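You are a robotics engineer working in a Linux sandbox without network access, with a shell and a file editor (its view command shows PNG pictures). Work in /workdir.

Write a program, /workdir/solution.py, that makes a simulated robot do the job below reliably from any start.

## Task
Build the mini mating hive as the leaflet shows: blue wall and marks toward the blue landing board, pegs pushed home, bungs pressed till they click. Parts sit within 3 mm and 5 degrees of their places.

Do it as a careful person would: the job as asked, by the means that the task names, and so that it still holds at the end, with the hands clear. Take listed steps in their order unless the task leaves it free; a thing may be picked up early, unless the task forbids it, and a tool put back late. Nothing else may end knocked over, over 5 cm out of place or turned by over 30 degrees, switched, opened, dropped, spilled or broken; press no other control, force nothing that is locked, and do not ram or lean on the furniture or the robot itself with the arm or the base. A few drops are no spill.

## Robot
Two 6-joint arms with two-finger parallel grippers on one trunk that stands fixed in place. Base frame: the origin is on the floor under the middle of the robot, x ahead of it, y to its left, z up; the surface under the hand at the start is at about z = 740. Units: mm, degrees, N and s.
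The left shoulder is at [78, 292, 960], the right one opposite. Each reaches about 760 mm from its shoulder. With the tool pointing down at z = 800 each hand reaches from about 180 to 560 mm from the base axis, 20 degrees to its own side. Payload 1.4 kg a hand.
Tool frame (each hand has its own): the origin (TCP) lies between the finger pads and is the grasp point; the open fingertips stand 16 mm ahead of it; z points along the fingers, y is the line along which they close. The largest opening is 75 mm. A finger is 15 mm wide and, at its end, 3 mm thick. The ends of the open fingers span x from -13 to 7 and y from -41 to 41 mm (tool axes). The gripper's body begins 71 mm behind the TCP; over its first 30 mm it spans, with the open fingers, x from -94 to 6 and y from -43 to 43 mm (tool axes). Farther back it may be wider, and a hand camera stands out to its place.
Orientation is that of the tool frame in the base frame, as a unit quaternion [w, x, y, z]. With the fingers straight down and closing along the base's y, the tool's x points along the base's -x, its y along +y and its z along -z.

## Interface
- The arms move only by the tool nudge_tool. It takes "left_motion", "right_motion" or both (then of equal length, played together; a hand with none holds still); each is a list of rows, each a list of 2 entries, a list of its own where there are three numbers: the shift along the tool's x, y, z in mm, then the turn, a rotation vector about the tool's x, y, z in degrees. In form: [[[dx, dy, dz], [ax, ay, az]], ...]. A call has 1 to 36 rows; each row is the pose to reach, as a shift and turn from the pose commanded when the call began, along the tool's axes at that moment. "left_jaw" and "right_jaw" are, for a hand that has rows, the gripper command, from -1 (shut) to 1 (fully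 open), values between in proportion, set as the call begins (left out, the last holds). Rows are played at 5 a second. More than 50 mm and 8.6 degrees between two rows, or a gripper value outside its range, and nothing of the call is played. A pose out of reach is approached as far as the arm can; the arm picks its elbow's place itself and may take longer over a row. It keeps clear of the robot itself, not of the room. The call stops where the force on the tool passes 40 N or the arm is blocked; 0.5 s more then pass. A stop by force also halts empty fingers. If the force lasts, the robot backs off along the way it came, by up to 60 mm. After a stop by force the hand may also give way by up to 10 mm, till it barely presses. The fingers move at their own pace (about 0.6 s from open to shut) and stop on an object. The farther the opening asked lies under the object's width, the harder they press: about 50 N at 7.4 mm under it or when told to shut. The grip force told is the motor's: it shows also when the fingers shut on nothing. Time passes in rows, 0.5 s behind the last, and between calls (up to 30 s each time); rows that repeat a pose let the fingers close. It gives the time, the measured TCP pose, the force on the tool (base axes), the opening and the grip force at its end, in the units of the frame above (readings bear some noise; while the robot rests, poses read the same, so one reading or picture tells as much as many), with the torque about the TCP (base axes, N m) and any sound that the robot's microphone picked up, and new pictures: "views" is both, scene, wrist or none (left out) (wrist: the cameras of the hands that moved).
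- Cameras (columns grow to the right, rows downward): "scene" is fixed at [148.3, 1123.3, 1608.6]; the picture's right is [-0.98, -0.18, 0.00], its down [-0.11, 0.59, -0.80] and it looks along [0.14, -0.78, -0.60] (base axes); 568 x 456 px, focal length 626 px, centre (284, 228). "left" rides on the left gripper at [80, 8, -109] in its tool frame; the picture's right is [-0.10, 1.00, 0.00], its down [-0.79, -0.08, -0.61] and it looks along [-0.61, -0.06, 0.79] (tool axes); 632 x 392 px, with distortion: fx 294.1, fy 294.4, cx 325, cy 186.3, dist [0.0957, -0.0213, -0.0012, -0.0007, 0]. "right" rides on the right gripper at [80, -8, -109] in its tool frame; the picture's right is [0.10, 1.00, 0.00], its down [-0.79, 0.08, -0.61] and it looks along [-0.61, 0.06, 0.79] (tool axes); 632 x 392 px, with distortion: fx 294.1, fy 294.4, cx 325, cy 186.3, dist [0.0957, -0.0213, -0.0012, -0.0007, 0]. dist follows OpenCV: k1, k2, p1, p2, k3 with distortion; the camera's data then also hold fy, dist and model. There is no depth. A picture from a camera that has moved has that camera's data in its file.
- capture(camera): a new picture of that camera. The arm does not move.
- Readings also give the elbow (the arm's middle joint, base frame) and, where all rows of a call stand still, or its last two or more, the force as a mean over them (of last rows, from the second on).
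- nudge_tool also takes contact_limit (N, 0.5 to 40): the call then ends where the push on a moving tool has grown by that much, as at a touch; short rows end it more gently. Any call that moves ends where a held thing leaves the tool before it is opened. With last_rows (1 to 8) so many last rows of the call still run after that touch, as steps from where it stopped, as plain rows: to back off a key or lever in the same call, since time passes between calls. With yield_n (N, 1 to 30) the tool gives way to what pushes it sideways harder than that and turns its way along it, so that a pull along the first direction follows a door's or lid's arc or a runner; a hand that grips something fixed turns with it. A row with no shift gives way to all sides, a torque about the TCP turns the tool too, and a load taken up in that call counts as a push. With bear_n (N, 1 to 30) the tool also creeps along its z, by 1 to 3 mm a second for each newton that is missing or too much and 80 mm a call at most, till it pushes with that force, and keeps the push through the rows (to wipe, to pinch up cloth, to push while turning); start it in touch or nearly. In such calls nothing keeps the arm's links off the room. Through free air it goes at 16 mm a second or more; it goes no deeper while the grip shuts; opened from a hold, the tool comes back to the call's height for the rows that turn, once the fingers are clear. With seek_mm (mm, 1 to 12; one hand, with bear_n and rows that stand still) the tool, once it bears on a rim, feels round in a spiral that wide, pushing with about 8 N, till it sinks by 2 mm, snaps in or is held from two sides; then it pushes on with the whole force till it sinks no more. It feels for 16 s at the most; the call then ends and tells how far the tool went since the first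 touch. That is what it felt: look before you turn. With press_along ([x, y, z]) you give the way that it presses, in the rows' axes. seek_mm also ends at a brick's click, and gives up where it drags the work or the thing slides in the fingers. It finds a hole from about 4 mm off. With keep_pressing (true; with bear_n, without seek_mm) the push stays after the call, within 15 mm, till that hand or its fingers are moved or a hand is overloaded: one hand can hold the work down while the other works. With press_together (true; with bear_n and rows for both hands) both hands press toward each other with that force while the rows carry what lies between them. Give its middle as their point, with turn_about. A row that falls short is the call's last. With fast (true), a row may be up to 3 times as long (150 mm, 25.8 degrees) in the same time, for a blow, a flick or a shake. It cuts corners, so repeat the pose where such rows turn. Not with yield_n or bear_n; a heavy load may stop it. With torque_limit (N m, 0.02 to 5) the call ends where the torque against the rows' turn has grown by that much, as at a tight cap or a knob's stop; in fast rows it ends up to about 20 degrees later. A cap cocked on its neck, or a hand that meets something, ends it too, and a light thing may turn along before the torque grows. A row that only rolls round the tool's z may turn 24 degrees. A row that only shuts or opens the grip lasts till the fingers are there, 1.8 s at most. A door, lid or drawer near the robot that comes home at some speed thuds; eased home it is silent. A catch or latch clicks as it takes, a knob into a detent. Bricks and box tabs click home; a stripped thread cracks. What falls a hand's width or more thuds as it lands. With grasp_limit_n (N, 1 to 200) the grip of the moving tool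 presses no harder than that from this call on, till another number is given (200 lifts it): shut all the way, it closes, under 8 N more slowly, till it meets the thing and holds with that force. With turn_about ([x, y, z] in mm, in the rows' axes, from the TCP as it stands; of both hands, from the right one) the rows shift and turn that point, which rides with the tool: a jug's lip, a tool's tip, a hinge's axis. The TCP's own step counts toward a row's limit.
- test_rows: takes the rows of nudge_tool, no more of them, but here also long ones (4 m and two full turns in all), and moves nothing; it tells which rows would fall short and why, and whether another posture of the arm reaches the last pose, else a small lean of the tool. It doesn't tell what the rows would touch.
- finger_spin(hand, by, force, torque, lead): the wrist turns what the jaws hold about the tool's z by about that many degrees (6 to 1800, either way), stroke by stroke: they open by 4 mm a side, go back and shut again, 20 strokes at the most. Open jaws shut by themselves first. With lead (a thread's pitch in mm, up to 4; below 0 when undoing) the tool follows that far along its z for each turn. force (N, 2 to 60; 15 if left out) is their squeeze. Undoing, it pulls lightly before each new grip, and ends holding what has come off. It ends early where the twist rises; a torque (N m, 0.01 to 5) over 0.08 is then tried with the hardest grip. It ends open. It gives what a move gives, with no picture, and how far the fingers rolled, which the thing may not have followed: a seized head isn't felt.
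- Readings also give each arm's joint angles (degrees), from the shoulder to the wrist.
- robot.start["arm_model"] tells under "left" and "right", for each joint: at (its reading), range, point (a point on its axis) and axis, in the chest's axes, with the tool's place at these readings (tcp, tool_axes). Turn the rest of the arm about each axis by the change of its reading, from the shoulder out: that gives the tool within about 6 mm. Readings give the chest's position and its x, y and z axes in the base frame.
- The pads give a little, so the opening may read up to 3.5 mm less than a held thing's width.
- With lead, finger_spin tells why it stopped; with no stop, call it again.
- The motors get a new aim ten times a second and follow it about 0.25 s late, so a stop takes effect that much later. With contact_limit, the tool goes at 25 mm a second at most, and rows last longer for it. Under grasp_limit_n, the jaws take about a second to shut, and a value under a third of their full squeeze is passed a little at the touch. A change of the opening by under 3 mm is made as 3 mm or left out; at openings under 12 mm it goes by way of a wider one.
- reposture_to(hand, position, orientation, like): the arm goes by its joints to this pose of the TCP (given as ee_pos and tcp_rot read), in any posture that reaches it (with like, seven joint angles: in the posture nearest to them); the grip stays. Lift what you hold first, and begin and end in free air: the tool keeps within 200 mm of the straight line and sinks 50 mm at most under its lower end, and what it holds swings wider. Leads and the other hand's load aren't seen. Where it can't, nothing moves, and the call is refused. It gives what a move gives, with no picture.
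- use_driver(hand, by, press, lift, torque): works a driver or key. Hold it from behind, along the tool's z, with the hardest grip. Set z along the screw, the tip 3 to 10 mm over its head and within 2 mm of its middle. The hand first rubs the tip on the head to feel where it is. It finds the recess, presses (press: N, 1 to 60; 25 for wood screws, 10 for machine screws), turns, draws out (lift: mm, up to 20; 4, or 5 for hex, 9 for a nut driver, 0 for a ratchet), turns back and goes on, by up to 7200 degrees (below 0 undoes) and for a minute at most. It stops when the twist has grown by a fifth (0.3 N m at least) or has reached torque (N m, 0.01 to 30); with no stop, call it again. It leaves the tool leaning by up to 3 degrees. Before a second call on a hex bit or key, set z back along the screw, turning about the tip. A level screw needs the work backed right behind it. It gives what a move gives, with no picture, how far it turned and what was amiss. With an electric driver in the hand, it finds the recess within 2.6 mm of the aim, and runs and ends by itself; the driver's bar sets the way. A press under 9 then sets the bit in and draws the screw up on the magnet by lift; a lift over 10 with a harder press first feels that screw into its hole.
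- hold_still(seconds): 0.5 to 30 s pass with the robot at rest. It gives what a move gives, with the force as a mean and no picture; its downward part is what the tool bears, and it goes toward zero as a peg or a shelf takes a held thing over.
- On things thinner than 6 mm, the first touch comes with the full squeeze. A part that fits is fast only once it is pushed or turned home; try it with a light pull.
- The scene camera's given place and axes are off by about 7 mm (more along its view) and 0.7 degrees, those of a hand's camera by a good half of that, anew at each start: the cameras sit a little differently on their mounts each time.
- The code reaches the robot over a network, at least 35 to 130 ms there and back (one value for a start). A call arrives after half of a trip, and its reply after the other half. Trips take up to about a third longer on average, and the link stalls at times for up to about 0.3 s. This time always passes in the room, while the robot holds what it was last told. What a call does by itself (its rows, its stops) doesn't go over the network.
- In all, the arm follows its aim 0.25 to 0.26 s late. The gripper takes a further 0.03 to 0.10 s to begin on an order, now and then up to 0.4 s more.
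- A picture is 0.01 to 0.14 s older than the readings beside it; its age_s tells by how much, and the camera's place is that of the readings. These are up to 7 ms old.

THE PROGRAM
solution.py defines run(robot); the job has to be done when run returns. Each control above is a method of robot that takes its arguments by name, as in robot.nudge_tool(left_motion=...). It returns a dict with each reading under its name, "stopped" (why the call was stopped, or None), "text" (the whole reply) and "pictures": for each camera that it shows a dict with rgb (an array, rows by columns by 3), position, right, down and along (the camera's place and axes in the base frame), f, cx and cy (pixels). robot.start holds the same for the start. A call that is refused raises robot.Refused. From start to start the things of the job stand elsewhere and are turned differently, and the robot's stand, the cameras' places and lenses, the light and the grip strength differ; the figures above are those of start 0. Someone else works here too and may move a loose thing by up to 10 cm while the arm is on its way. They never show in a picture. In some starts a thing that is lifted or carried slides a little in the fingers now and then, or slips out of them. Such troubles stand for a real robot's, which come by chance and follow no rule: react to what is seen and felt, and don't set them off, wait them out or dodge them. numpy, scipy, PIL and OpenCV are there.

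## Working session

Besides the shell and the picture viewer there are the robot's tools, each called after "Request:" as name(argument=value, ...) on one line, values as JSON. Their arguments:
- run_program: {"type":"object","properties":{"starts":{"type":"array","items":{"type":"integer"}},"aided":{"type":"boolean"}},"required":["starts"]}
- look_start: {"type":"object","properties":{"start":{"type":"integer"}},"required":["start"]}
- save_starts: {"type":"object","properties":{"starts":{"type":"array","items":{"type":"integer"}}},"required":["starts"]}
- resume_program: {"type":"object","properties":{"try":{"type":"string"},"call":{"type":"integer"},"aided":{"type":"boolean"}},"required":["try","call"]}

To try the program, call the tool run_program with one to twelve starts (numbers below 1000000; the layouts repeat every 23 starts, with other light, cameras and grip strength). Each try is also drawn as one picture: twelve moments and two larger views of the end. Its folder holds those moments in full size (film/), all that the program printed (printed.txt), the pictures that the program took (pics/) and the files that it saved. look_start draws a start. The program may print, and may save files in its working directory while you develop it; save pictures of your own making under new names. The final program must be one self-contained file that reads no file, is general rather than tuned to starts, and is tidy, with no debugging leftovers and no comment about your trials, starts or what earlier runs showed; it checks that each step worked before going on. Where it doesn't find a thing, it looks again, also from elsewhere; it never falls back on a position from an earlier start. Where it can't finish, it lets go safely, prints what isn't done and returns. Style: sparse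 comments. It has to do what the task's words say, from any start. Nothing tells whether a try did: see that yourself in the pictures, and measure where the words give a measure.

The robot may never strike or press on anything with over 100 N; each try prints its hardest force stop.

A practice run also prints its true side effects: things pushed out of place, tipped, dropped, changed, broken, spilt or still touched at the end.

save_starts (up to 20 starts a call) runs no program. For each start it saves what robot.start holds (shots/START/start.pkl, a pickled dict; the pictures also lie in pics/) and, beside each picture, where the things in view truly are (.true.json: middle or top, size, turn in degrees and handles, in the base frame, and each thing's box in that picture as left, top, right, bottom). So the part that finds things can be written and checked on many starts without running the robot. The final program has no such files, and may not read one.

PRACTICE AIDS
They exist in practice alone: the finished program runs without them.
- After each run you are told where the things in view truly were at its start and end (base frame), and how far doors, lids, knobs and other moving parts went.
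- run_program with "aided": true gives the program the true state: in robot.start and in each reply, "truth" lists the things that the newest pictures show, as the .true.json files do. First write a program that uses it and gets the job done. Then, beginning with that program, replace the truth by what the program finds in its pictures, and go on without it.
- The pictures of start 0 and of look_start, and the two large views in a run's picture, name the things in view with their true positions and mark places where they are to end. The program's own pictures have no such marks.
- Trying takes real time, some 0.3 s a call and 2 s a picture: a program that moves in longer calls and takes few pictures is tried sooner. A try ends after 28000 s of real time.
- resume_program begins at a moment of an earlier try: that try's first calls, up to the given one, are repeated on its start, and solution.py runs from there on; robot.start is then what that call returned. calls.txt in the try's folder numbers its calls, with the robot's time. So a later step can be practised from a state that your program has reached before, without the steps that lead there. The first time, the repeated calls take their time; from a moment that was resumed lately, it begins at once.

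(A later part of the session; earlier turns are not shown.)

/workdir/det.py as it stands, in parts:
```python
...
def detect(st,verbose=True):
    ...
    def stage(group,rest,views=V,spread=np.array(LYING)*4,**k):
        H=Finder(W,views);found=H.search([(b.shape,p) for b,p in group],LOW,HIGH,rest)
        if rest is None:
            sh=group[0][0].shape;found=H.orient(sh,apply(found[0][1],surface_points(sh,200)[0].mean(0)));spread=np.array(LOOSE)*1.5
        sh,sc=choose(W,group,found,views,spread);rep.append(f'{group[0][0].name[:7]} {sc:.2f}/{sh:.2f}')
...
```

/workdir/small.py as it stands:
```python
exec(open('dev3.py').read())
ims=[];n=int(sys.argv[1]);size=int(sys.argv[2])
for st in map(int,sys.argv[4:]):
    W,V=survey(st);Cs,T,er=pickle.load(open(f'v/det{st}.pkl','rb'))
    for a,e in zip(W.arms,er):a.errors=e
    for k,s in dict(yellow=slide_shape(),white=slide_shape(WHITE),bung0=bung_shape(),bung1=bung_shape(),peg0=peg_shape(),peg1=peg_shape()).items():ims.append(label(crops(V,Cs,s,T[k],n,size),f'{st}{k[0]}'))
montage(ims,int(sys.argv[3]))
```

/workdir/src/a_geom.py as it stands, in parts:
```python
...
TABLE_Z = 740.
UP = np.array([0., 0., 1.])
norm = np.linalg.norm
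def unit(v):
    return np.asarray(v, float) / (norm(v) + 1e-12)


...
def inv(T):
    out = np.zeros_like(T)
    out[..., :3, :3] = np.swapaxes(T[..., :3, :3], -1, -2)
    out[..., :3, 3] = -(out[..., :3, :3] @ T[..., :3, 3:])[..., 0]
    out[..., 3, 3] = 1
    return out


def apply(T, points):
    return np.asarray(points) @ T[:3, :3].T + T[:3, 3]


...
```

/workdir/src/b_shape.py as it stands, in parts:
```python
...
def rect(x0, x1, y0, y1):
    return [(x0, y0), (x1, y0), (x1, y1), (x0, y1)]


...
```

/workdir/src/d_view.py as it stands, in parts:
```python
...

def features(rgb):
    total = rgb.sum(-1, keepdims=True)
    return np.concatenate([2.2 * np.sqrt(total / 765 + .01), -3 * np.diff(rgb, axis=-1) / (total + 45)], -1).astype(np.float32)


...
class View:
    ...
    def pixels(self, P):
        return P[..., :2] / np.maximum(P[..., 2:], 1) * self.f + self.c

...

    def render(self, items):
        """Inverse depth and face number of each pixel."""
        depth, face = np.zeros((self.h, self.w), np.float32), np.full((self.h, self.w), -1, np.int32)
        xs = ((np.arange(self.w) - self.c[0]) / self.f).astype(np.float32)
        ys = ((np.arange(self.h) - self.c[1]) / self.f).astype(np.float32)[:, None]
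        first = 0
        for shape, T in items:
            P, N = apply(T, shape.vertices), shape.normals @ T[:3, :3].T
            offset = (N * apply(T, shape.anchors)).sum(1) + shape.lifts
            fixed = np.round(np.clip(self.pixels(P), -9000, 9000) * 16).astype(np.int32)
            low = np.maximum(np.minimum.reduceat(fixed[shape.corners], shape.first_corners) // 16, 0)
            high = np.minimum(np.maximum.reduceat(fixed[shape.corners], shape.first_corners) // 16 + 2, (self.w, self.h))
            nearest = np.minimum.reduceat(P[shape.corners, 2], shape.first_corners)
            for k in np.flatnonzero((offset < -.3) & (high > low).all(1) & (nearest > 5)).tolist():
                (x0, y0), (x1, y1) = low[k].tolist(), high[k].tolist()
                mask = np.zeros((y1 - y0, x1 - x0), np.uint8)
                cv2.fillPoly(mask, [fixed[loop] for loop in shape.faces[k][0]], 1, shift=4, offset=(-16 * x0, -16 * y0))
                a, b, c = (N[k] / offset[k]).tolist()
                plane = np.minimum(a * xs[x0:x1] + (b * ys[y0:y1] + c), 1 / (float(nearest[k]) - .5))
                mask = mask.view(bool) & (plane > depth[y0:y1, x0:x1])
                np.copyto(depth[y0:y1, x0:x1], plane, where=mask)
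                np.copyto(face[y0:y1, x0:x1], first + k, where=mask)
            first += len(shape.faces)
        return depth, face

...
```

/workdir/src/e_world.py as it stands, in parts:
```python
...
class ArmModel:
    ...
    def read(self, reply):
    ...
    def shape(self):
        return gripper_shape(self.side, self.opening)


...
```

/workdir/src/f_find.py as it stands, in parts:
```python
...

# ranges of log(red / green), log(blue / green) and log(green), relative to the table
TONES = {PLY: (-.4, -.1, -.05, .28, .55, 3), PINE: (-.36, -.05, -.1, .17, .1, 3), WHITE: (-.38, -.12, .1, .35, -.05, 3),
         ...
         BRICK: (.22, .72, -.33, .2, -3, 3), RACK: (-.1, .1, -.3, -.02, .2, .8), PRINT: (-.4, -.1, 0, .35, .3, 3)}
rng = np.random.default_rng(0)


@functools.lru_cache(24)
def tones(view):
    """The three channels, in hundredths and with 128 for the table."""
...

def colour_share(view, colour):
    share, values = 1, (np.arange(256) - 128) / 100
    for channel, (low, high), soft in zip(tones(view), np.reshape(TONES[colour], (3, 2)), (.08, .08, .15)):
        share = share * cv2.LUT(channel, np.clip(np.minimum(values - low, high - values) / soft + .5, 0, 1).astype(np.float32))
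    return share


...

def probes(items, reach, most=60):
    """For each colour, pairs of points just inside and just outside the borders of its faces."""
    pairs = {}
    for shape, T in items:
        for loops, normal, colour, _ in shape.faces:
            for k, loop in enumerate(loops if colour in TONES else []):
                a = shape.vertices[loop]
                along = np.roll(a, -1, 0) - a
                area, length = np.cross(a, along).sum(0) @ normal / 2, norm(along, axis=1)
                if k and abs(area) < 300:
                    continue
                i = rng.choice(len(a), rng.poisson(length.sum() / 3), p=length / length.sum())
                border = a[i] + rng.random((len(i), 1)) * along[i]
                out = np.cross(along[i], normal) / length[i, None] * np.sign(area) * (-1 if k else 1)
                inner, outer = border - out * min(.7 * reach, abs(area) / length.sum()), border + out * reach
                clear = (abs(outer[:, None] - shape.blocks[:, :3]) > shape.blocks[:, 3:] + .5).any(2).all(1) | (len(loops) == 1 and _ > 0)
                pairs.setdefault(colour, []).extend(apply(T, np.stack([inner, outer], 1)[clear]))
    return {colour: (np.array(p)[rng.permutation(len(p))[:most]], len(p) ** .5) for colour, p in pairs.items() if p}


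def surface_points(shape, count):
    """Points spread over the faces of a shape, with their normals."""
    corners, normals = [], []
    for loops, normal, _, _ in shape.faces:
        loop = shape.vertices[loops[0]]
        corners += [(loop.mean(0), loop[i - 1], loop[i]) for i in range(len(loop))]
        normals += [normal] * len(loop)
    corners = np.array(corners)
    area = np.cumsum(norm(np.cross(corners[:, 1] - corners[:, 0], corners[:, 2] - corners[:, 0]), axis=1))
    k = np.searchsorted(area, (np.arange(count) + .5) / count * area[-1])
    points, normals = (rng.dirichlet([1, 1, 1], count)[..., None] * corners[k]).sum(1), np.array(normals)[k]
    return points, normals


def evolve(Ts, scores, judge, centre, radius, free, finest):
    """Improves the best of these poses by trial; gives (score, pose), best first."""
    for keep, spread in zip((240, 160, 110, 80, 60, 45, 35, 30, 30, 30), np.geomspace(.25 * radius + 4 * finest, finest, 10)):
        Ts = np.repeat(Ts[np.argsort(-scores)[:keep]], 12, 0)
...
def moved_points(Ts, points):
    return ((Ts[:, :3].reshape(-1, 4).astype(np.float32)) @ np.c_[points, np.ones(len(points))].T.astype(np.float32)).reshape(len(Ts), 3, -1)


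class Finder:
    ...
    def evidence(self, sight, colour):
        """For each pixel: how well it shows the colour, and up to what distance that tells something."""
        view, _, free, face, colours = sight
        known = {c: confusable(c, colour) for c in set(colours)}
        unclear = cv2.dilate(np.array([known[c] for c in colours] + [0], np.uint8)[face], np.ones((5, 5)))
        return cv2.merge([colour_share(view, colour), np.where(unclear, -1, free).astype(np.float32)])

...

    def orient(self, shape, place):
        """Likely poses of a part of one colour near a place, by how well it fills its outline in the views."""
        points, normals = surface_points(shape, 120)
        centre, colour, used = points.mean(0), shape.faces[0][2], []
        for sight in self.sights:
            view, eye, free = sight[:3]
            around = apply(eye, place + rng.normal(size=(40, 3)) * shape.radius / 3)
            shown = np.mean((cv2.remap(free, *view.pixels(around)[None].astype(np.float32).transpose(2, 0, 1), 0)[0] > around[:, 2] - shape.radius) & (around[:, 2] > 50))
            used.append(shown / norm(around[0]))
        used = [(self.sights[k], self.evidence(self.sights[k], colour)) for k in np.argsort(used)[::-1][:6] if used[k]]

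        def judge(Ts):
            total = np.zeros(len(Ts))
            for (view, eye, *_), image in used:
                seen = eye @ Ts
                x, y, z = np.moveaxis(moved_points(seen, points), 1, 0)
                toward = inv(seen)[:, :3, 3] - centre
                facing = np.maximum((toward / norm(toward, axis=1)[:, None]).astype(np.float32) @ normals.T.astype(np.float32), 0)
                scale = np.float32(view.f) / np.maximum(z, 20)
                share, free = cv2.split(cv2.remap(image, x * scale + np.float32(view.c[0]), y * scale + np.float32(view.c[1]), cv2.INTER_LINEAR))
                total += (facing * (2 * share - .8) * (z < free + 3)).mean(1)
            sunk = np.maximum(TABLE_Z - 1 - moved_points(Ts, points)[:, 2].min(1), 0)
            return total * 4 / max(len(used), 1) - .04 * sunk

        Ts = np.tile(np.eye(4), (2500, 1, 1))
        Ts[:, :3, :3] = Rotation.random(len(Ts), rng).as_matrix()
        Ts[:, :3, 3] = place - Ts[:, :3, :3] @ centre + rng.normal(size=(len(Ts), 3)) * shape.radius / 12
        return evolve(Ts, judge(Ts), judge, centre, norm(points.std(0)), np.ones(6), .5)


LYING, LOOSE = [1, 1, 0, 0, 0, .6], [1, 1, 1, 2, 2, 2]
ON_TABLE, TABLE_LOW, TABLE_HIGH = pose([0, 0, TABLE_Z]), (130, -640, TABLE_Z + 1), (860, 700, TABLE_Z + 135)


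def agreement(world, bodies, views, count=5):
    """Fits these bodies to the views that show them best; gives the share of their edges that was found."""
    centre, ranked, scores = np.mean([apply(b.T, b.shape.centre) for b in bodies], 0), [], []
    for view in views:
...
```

View /workdir/v/a.png

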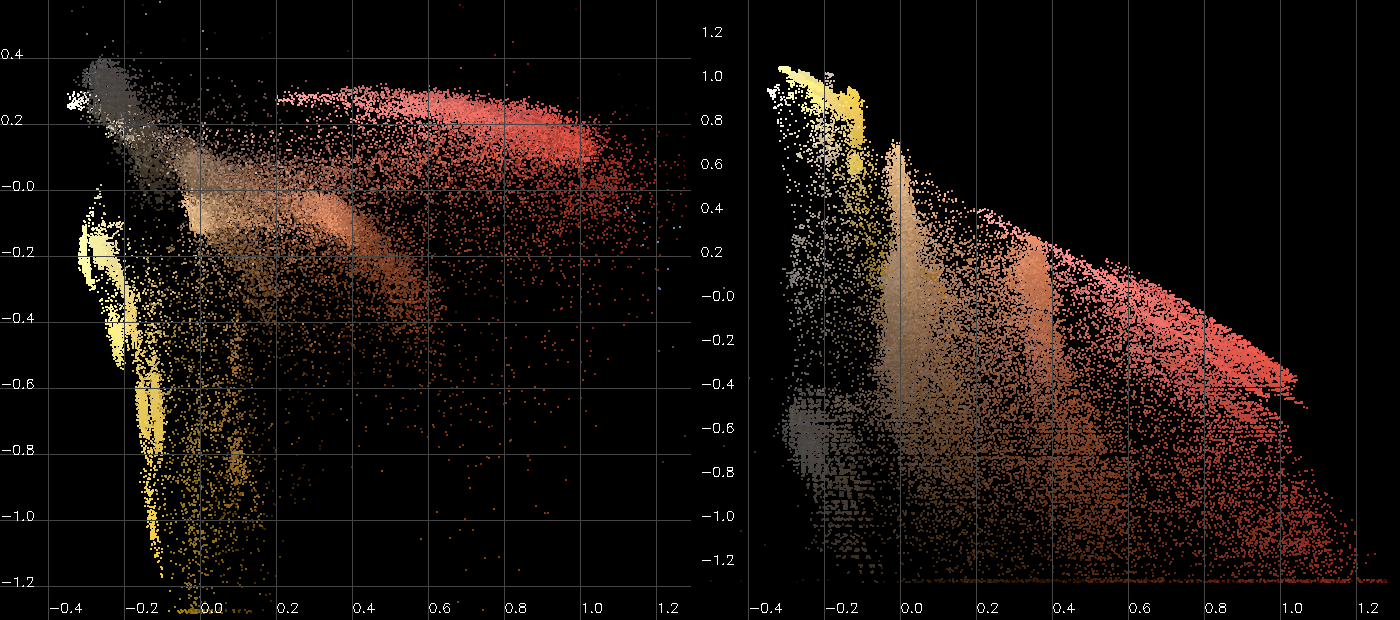

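```bash
cd /workdir; python3 - <<'E'
s=open('src/f_find.py').read()
old=s[s.index("# ranges of log"):s.index("rng = np")]
s=s.replace(old,'''# an area of (log(red / green), log(blue / green)) and a range of log(green), in hundredths and relative to the table
TONES = {PLY: (rect(-40, -10, -5, 28), 55, 200), PINE: (rect(-36, -5, -10, 17), 10, 200), PRINT: (rect(-40, -10, 0, 35), 30, 200),
         WHITE: ([(-40, 17), (-22, 4), (-6, 4), (-15, 35), (-40, 35)], -20, 200), STEEL: (rect(-37, -19, 17, 37), -35, 52),
         GLASS: (rect(-37, -19, 15, 33), 0, 50), BLACK: (rect(-37, -7, 6, 37), -200, -35), RACK: (rect(-10, 10, -30, -2), 20, 80),
         BLUE: (rect(-130, -50, 30, 130), -200, 200), GREEN: (rect(-130, -50, -130, -10), -200, 200),
         ORANGE: (rect(20, 48, -130, -45), -200, 200), WAX: (rect(-12, 12, -110, -40), -200, 50),
         YELLOW: ([(-38, -8), (-20, -10), (-8, -35), (18, -55), (20, -130), (-30, -130)], -90, 200),
         RED: ([(22, 21), (22, 45), (130, 45), (130, -30), (80, -20), (55, 10)], -200, 200),
         BRICK: ([(20, 6), (45, 4), (70, -20), (70, -55), (40, -50), (20, -15)], -200, 200)}
''')
old=s[s.index("def colour_share"):s.index("def probes")]
s=s.replace(old,'''@functools.lru_cache(None)
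def tone_tables(colour):
    area, low, high = TONES[colour]
    hues = cv2.fillPoly(np.zeros((256, 256), np.float32), [np.array(area) + 128], 1)
    return cv2.GaussianBlur(hues, (0, 0), 2.5), np.clip(np.minimum(np.arange(256) - 128 - low, high + 128 - np.arange(256)) / 15 + .5, 0, 1).astype(np.float32)


def colour_share(view, colour):
    (red, blue, light), (hues, lights) = tones(view), tone_tables(colour)
    return hues[blue, red] * cv2.LUT(light, lights)


@functools.lru_cache(None)
def confusable(a, b):
    return a == PRINT or a in TONES and all((x * y).max() > .6 for x, y in zip(tone_tables(a), tone_tables(b)))


''')
s=s.replace("def surface_points(shape, count):\n    \"\"\"Points spread over the faces of a shape, with their normals.\"\"\"","@functools.lru_cache(None)\ndef surface_points(shape, count=150):\n    \"\"\"Points spread over the faces of a shape, their normals, and from which directions nothing of it hides them.\"\"\"")
s=s.replace('''np.array(normals)[k]
    return points, normals
''','''np.array(normals)[k]
    relative = shape.blocks[:, :3] - points[:, None]
    own = (abs(relative + .3 * normals[:, None]) < shape.blocks[:, 3:]).all(2)
    middle, half = relative / DIRECTIONS[:, None, None], shape.blocks[:, 3:] / abs(DIRECTIONS[:, None, None])
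    hit = (middle + half).min(3) > np.maximum((middle - half).max(3), .3)
    return points, normals, ~(hit & ~own).any(2)
''')
s=s.replace("rng = np.random.default_rng(0)\n","""rng = np.random.default_rng(0)
DIRECTIONS = np.array([unit([np.cos(2.4 * k + 1), np.sin(2.4 * k + 1), np.tan(np.arcsin(k / 100 - .995))]) for k in range(200)])
""")
old=s[s.index("    def orient("):s.index("LYING, LOOSE")]
s=s.replace(old,'''    def orient(self, shape, place):
        """Likely poses of a part of one colour near a place, by how well outline and shading fit the views."""
        points, normals, bare = surface_points(shape)
        centre, colour, merits, used = points.mean(0), shape.faces[0][2], [], []
        cloud = place + rng.normal(size=(60, 3)) * shape.radius / 3
        for view, eye, free, *_ in self.sights:
            around = apply(eye, cloud)
            limit = cv2.remap(free, *view.pixels(around)[None].astype(np.float32).transpose(2, 0, 1), cv2.INTER_NEAREST)[0]
            merits.append(np.mean((limit > around[:, 2] - shape.radius) & (around[:, 2] > 50)) ** 2 / norm(around.mean(0)))
        for k in np.argsort(merits)[::-1][:np.count_nonzero(merits)][:7]:
            view, eye = self.sights[k][:2]
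            share, free = cv2.split(self.evidence(self.sights[k], colour))
            lit = np.clip((tones(view)[0].astype(np.float32) + tones(view)[2] - 281) / 30, -1, 1)
            used.append((view, eye, cv2.merge([2 * share - .9, .5 * share * lit, free])))

        def judge(Ts):
            total, upward = np.zeros(len(Ts)), np.clip((Ts[:, 2, :3] @ normals.T - .45) / .35, -1, 1).astype(np.float32)
            for view, eye, image in used:
                seen = eye @ Ts
                x, y, z = np.moveaxis(moved_points(seen, points), 1, 0)
                toward = inv(seen)[:, :3, 3] - centre
                toward /= norm(toward, axis=1)[:, None]
                facing = np.maximum(toward @ normals.T, 0).astype(np.float32) * bare[(toward @ DIRECTIONS.T).argmax(1)]
                scale = np.float32(view.f) / np.maximum(z, 20)
                fits, lit, free = cv2.split(cv2.remap(image, x * scale + np.float32(view.c[0]), y * scale + np.float32(view.c[1]), cv2.INTER_LINEAR))
                total += (facing * (fits + lit * upward) * (z < free + 3)).mean(1)
            sunk = np.maximum(TABLE_Z - 1 - moved_points(Ts, points)[:, 2].min(1), 0)
            return total * 4 / max(len(used), 1) - .04 * sunk

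        Ts = np.tile(np.eye(4), (2400, 1, 1))
        square = Rotation.from_rotvec(rng.uniform(-3.2, 3.2, (1200, 1)) * UP) * Rotation.create_group("O")[rng.integers(24, size=1200)]
        Ts[:, :3, :3] = np.r_[Rotation.random(1200, rng).as_matrix(), square.as_matrix()]
        Ts[:, :3, 3] = place - Ts[:, :3, :3] @ centre + rng.normal(size=(len(Ts), 3)) * shape.radius / 12
        return evolve(Ts, judge(Ts), judge, centre, norm(points.std(0)), np.ones(6), .5)


''')
open('src/f_find.py','w').write(s)
s=open('src/d_view.py').read()
old=s[s.index("            nearest = np.minimum.reduceat"):s.index("                a, b, c = (N[k]")]
s=s.replace(old,'''            nearest, farthest = (f.reduceat(P[shape.corners, 2], shape.first_corners) for f in (np.minimum, np.maximum))
            low[nearest < NEAR], high[nearest < NEAR] = 0, (self.w, self.h)
            for k in np.flatnonzero((offset < -.3) & (high > low).all(1) & (farthest > NEAR)).tolist():
                (x0, y0), (x1, y1) = low[k].tolist(), high[k].tolist()
                loops = [fixed[loop] if nearest[k] >= NEAR else self.clipped(P[loop]) for loop in shape.faces[k][0]]
                mask = cv2.fillPoly(np.zeros((y1 - y0, x1 - x0), np.uint8), [p for p in loops if len(p)], 1, shift=4, offset=(-16 * x0, -16 * y0))
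''')
s=s.replace("1 / (float(nearest[k]) - .5))","1 / (max(float(nearest[k]), NEAR) - .5))")
s=s.replace("    def render(self, items):",'''    def clipped(self, loop):
        kept = []
        for a, b in zip(loop, np.roll(loop, -1, 0)):
            kept += [a] * bool(a[2] > NEAR)
            if (a[2] > NEAR) != (b[2] > NEAR):
                kept.append(a + (b - a) * (NEAR - a[2]) / (b[2] - a[2]))
        return np.round(self.pixels(np.reshape(kept, (-1, 3))) * 16).astype(np.int32)

    def render(self, items):''')
s=s.replace("def features(rgb):","NEAR = 25.\n\n\ndef features(rgb):")
s=s.replace("-9000, 9000","-20000, 20000")
open('src/d_view.py','w').write(s)
s=open('det.py').read().replace("surface_points(sh,200)","surface_points(sh)");open('det.py','w').write(s)
E
(python3 det.py 0 & python3 det.py 15; wait) 2>&1 | tail -8; rm -f v/a.png; python3 small.py 4 170 2 0 15
```

```text
15 20 wall_ra 0.18/0.78 frame_r 0.26/0.82 lid 0.71/0.83 cover 0.51/0.91 leaflet 0.32/0.63 cup 0.58/0.64 ladder 0.49/0.69 screen 0.61/0.89 small_r 0.30/0.31 yellow 1.83/0.92 bung0 1.17/0.85 bung1 1.00/0.76 peg0 1.13/0.84 peg1 0.42/0.42 white 1.11/0.07
0 21 FLOORFAIL2:0.51 wall_ra 0.11/0.75 frame_r 0.24/0.74 lid 0.72/0.85 cover 0.48/0.93 leaflet 0.28/0.51 cup 0.57/0.50 ladder 0.48/0.70 screen 0.50/0.85 small_r 0.21/0.46 yellow 0.26/0.78 bung0 1.22/0.89 bung1 0.93/0.77 peg0 0.98/0.76 peg1 0.62/0.54 white 1.78/0.85
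```

View /workdir/v/a.png

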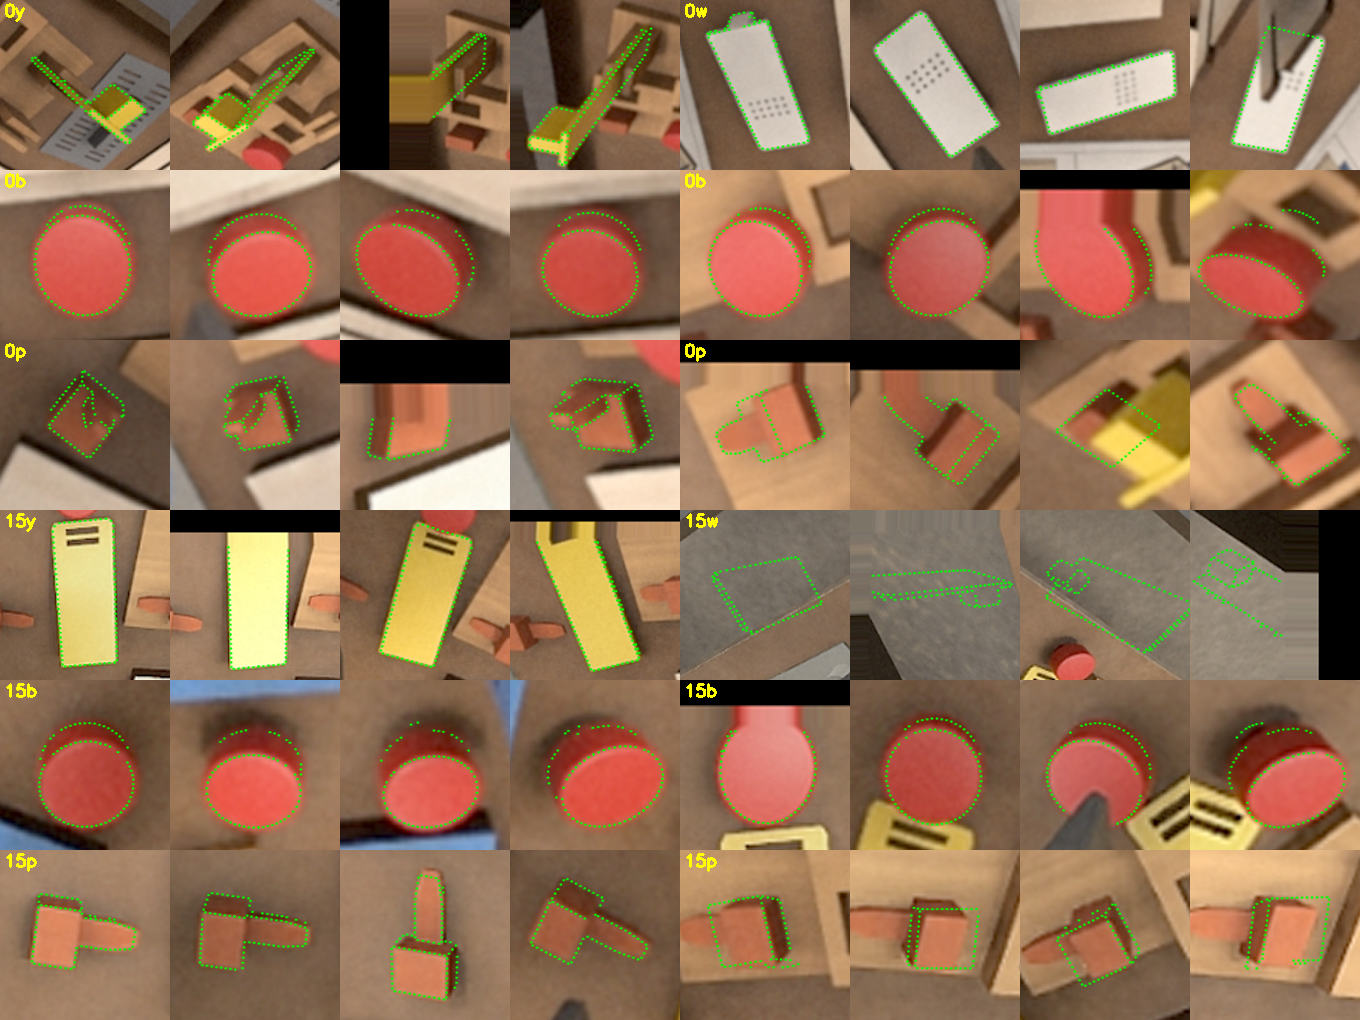

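```bash
cd /workdir && wc -l src/*.py *.py && cat src/a_geom.py src/b_shape.py
```

```text
   166 src/a_geom.py
    93 src/b_shape.py
   107 src/c_parts.py
   161 src/d_view.py
   232 src/e_world.py
    37 src/exp.py
   247 src/f_find.py
    38 src/kin.py
    29 src/t1.py
    32 src/t2.py
    25 src/t3.py
    46 src/t4.py
    19 src/t5.py
    25 src/t6.py
    18 src/t7.py
   101 src/vis0.py
    27 src/z_log.py
     2 cat.py
    50 det.py
    67 dev.py
   112 dev2.py
    55 dev3.py
     9 f1.py
    14 f2.py
    17 f3.py
    20 k0.py
     8 m1.py
    28 m10.py
    21 m2.py
     9 m3.py
    28 m4.py
    37 m5.py
    18 m6.py
    24 m7.py
    12 m8.py
    11 m9.py
    11 mont.py
     7 small.py
   662 solution.py
     7 up.py
  2632 total
"""Builds the mini mating hive with two arms and their hand cameras."""
import functools
import itertools

import cv2
import numpy as np
from scipy.spatial.transform import Rotation

cv2.setNumThreads(1)

# ---------------------------------------------------------------- geometry (mm, degrees)

RAD = np.pi / 180
TABLE_Z = 740.
UP = np.array([0., 0., 1.])
norm = np.linalg.norm


def unit(v):
    return np.asarray(v, float) / (norm(v) + 1e-12)


def skew(v):
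    return np.array([[0, -v[2], v[1]], [v[2], 0, -v[0]], [-v[1], v[0], 0]])


def rot(v):
    return cv2.Rodrigues(np.array(v, float) * RAD)[0]


def rotvec(R):
    return Rotation.from_matrix(R).as_rotvec(degrees=True)


def rx(a):
    return rot([a, 0, 0])


def ry(a):
    return rot([0, a, 0])


def rz(a):
    return rot([0, 0, a])


def pose(p=(0, 0, 0), R=None):
    T = np.eye(4)
    T[:3, 3] = p
    if R is not None:
        T[:3, :3] = R
    return T


def inv(T):
    out = np.zeros_like(T)
    out[..., :3, :3] = np.swapaxes(T[..., :3, :3], -1, -2)
    out[..., :3, 3] = -(out[..., :3, :3] @ T[..., :3, 3:])[..., 0]
    out[..., 3, 3] = 1
    return out


def apply(T, points):
    return np.asarray(points) @ T[:3, :3].T + T[:3, 3]


def twist(x):
    return pose(x[:3], rot(x[3:]))


def untwist(T):
    return np.r_[T[:3, 3], rotvec(T[:3, :3])]


def adjoint(T):
    A = np.zeros((6, 6))
    A[:3, :3] = A[3:, 3:] = T[:3, :3]
    A[:3, 3:] = skew(T[:3, 3]) @ T[:3, :3] * RAD
    return A


def gap(A, B):
    d = untwist(inv(A) @ B)
    return norm(d[:3]), norm(d[3:])


def blend(A, B, share):
    return A @ twist(untwist(inv(A) @ B) * share)


def heading(v):
    return np.arctan2(v[1], v[0]) / RAD


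def quaternion_matrix(q):
    return Rotation.from_quat([q[1], q[2], q[3], q[0]]).as_matrix()


# ---------------------------------------------------------------- kinematics (side: left 1, right -1)

DOWN = np.diag([-1., 1., -1.])
Q_MIN = np.array([-148., -88, 2, -88, 2, -118])
Q_MAX = np.array([173., 118, 175, 88, 178, 118])
UPPER_ARM, FOREARM, FOREARM_ANGLE = 264., np.hypot(245, 60), heading([245, 60])
JOINT_AXES = [2, 1, 1, 1, 0, 2]
TOOL = pose([-44, 0, -166.3], DOWN)


def joint_signs(side):
    return np.array([-side, 1, 1, 1, side, side])


def links(side, q):
    """Frames of the six links and the tool, for one posture or an array of them."""
    angles = (np.asarray(q, float) - [0, 0, 90, 90, 90, 0]) * joint_signs(side) * RAD
    shifts = [(60, 300 * side, 960), (20, 0, 0), (0, 0, UPPER_ARM), (245, 0, 60), (0, 0, -74), (0, 0, 0)]
    frames, T = [], np.eye(4)
    for j, (axis, shift) in enumerate(zip(JOINT_AXES, shifts)):
        step = np.empty(angles.shape[:-1] + (4, 4))
        step[...] = pose(shift)
        a, b = (axis + 1) % 3, (axis + 2) % 3
        step[..., a, a] = step[..., b, b] = np.cos(angles[..., j])
        step[..., b, a] = np.sin(angles[..., j])
        step[..., a, b] = -step[..., b, a]
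        T = T @ step
        frames.append(T)
    return frames + [T @ TOOL]


def forward(side, q):
    return links(side, q)[-1]


def inverse(side, T):
    """Joint angles for one tool pose or an array of them; NaN where the arm is too short."""
    R = T[..., :3, :3]
    wrist = T[..., :3, 3] - 166.3 * R[..., 2] - 44 * R[..., 0] - [60, 300 * side, 960]
    turn = np.arctan2(wrist[..., 1], wrist[..., 0])
    c, s = np.cos(turn)[..., None], np.sin(turn)[..., None]
    M = R @ DOWN
    ahead, across = c * M[..., 0, :] + s * M[..., 1, :], c * M[..., 1, :] - s * M[..., 0, :]
    roll = -np.arcsin(np.clip(across[..., 2], -1, 1))
    pitch = np.arctan2(ahead[..., 2], M[..., 2, 2])
    spin = np.arctan2(across[..., 0], across[..., 1])
    x = np.hypot(wrist[..., 0], wrist[..., 1]) - 20 + 74 * np.sin(pitch)
    z = wrist[..., 2] + 74 * np.cos(pitch)
    with np.errstate(invalid="ignore"):
        bend = np.arccos((x * x + z * z - UPPER_ARM ** 2 - FOREARM ** 2) / (2 * UPPER_ARM * FOREARM))
    shoulder = (np.arctan2(x, z) - np.arctan2(FOREARM * np.sin(bend), UPPER_ARM + FOREARM * np.cos(bend))) / RAD
    elbow = bend / RAD + FOREARM_ANGLE
    return np.stack([-side * turn / RAD, shoulder, elbow, pitch / RAD + 180 - shoulder - elbow,
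                     90 + side * roll / RAD, side * spin / RAD], -1)


def joint_twists(side, q):
    """World twist for one degree of each joint, as columns."""
    frames = np.array(links(side, q)[:6])
    axes = frames[range(6), :3, JOINT_AXES] * joint_signs(side)[:, None]
    return np.vstack([np.cross(frames[:, :3, 3], axes).T * RAD, axes.T])


def camera_mount(side):
    right, along = unit([-.0972 * side, .9953, 0]), np.array([-.6096, -.0595 * side, .7905])
    along = unit(along - right * (right @ along))
    return pose([80.1, 8.1 * side, -108.7], np.c_[right, np.cross(along, right), along])


# ---------------------------------------------------------------- shapes

AXIS_ORDER = {"z": [0, 1, 2], "y": [0, 2, 1], "x": [2, 0, 1]}


def rect(x0, x1, y0, y1):
    return [(x0, y0), (x1, y0), (x1, y1), (x0, y1)]


def ring(x, y, radius, n=20, start=0):
    return [(x + radius * np.cos(a), y + radius * np.sin(a)) for a in (start + np.arange(n) * 360 / n) * RAD]


def mirrored(half):
    return half + [(-a, b) for a, b in half[::-1]]


class Shape:
    """Coloured faces for the cameras and a few blocks for collision tests."""

    def __init__(self, outline_only=False):
        self.vertices, self.faces, self.edges, self.blocks = [], [], [], []
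        self.outline_only = outline_only

    def add_loop(self, points, height, axis):
        first = len(self.vertices)
        self.vertices += [np.array([a, b, height], float)[AXIS_ORDER[axis]] for a, b in points]
        return list(range(first, len(self.vertices)))

    def add_face(self, loops, normal, colour, lift=0.):
        self.faces.append((loops, normal, colour, lift))
        return len(self.faces) - 1

    def prism(self, axis, h0, h1, outline, cap, side=None, holes=(), top=None):
        order, lower, upper = AXIS_ORDER[axis], [], []
        bottom_face, top_face = self.add_face(lower, -UP[order], cap), self.add_face(upper, UP[order], cap)
        for k, points in enumerate([outline, *holes]):
            a, b = self.add_loop(points, h0, axis), self.add_loop(top if top and not k else points, h1, axis)
            lower.append(a)
            upper.append(b)
            P, V, walls = np.array(points, float), self.vertices, []
            outward = np.sign(np.sum(P[:, 0] * np.roll(P[:, 1], -1) - P[:, 1] * np.roll(P[:, 0], -1))) * (-1 if k else 1)
            for i in range(len(P)):
                j = (i + 1) % len(P)
                normal = unit(skew(V[a[j]] - V[a[i]]) @ (V[b[i]] - V[a[i]]))
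                normal *= outward * np.sign(normal @ np.array([P[j, 1] - P[i, 1], P[i, 0] - P[j, 0], 0])[order])
                walls.append(self.add_face([[a[i], a[j], b[j], b[i]]], normal, side or cap))
                self.edges += [(a[i], a[j], bottom_face, walls[i]), (b[i], b[j], top_face, walls[i])]
            self.edges += [(a[i], b[i], walls[i - 1], walls[i]) for i in range(len(P))]
        return self

    def block(self, x0, x1, y0, y1, z0, z1):
        self.blocks.append([(x0 + x1) / 2, (y0 + y1) / 2, (z0 + z1) / 2, abs(x1 - x0) / 2, abs(y1 - y0) / 2, abs(z1 - z0) / 2])
        return self

    def box(self, x0, x1, y0, y1, z0, z1, cap, side=None):
        return self.prism("z", z0, z1, rect(x0, x1, y0, y1), cap, side).block(x0, x1, y0, y1, z0, z1)

    def mark(self, axis, height, sign, points, colour):
        loop = self.add_loop(points, height, axis)
        face = self.add_face([loop], sign * UP[AXIS_ORDER[axis]], colour, .2)
        self.edges += [(loop[i - 1], loop[i], face, face) for i in range(len(loop))]
        return self

    def done(self):
        self.vertices, self.edges, self.blocks = np.array(self.vertices), np.array(self.edges), np.array(self.blocks)
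        self.normals, self.colours, self.lifts = (np.array([f[k] for f in self.faces], float) for k in (1, 2, 3))
        self.anchors = self.vertices[[f[0][0][0] for f in self.faces]]
        self.corners = np.concatenate([f[0][0] for f in self.faces])
        self.first_corners = np.cumsum([0] + [len(f[0][0]) for f in self.faces[:-1]])
        a, b = self.edges[:, 2], self.edges[:, 3]
        self.rounded = ((self.normals[a] * self.normals[b]).sum(1) > .9) & (a != b)
        self.centre = (self.vertices.min(0) + self.vertices.max(0)) / 2
        self.radius = norm(self.vertices - self.centre, axis=1).max()
        return self


TABLE, DARK = (128, 82, 55), (45, 43, 44)
# z, back x, inner y, outer y
FINGER = [(16, -5.8, 0, 3.1), (-8.3, -24, 0, 6.8), (-37.2, -50.9, 2, 18.6), (-48.8, -80, 2.5, 23.5), (-62.4, -88, 2.5, 23.6)]


def gripper_shape(side, opening):
    shape, half = Shape(outline_only=True), opening / 2
    for sign in (1, -1):
        cuts = [rect(6.5, back, sign * (half + inner), sign * (half + outer)) for _, back, inner, outer in FINGER]
        for k in range(len(FINGER) - 1):
            shape.prism("z", FINGER[k + 1][0], FINGER[k][0], cuts[k + 1], DARK, top=cuts[k])
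    shape.box(-6.5, 6.5, side * (half - 35.1), side * (half + 23.6), -69.7, -62.9, DARK)
    shape.box(-60, 6.5, side * (half + 2.5), side * (half + 23.6), -69.7, -62.4, DARK)
    return shape.box(-85, -3, -38.6, 38.6, -100, -68.5, DARK).done()
```

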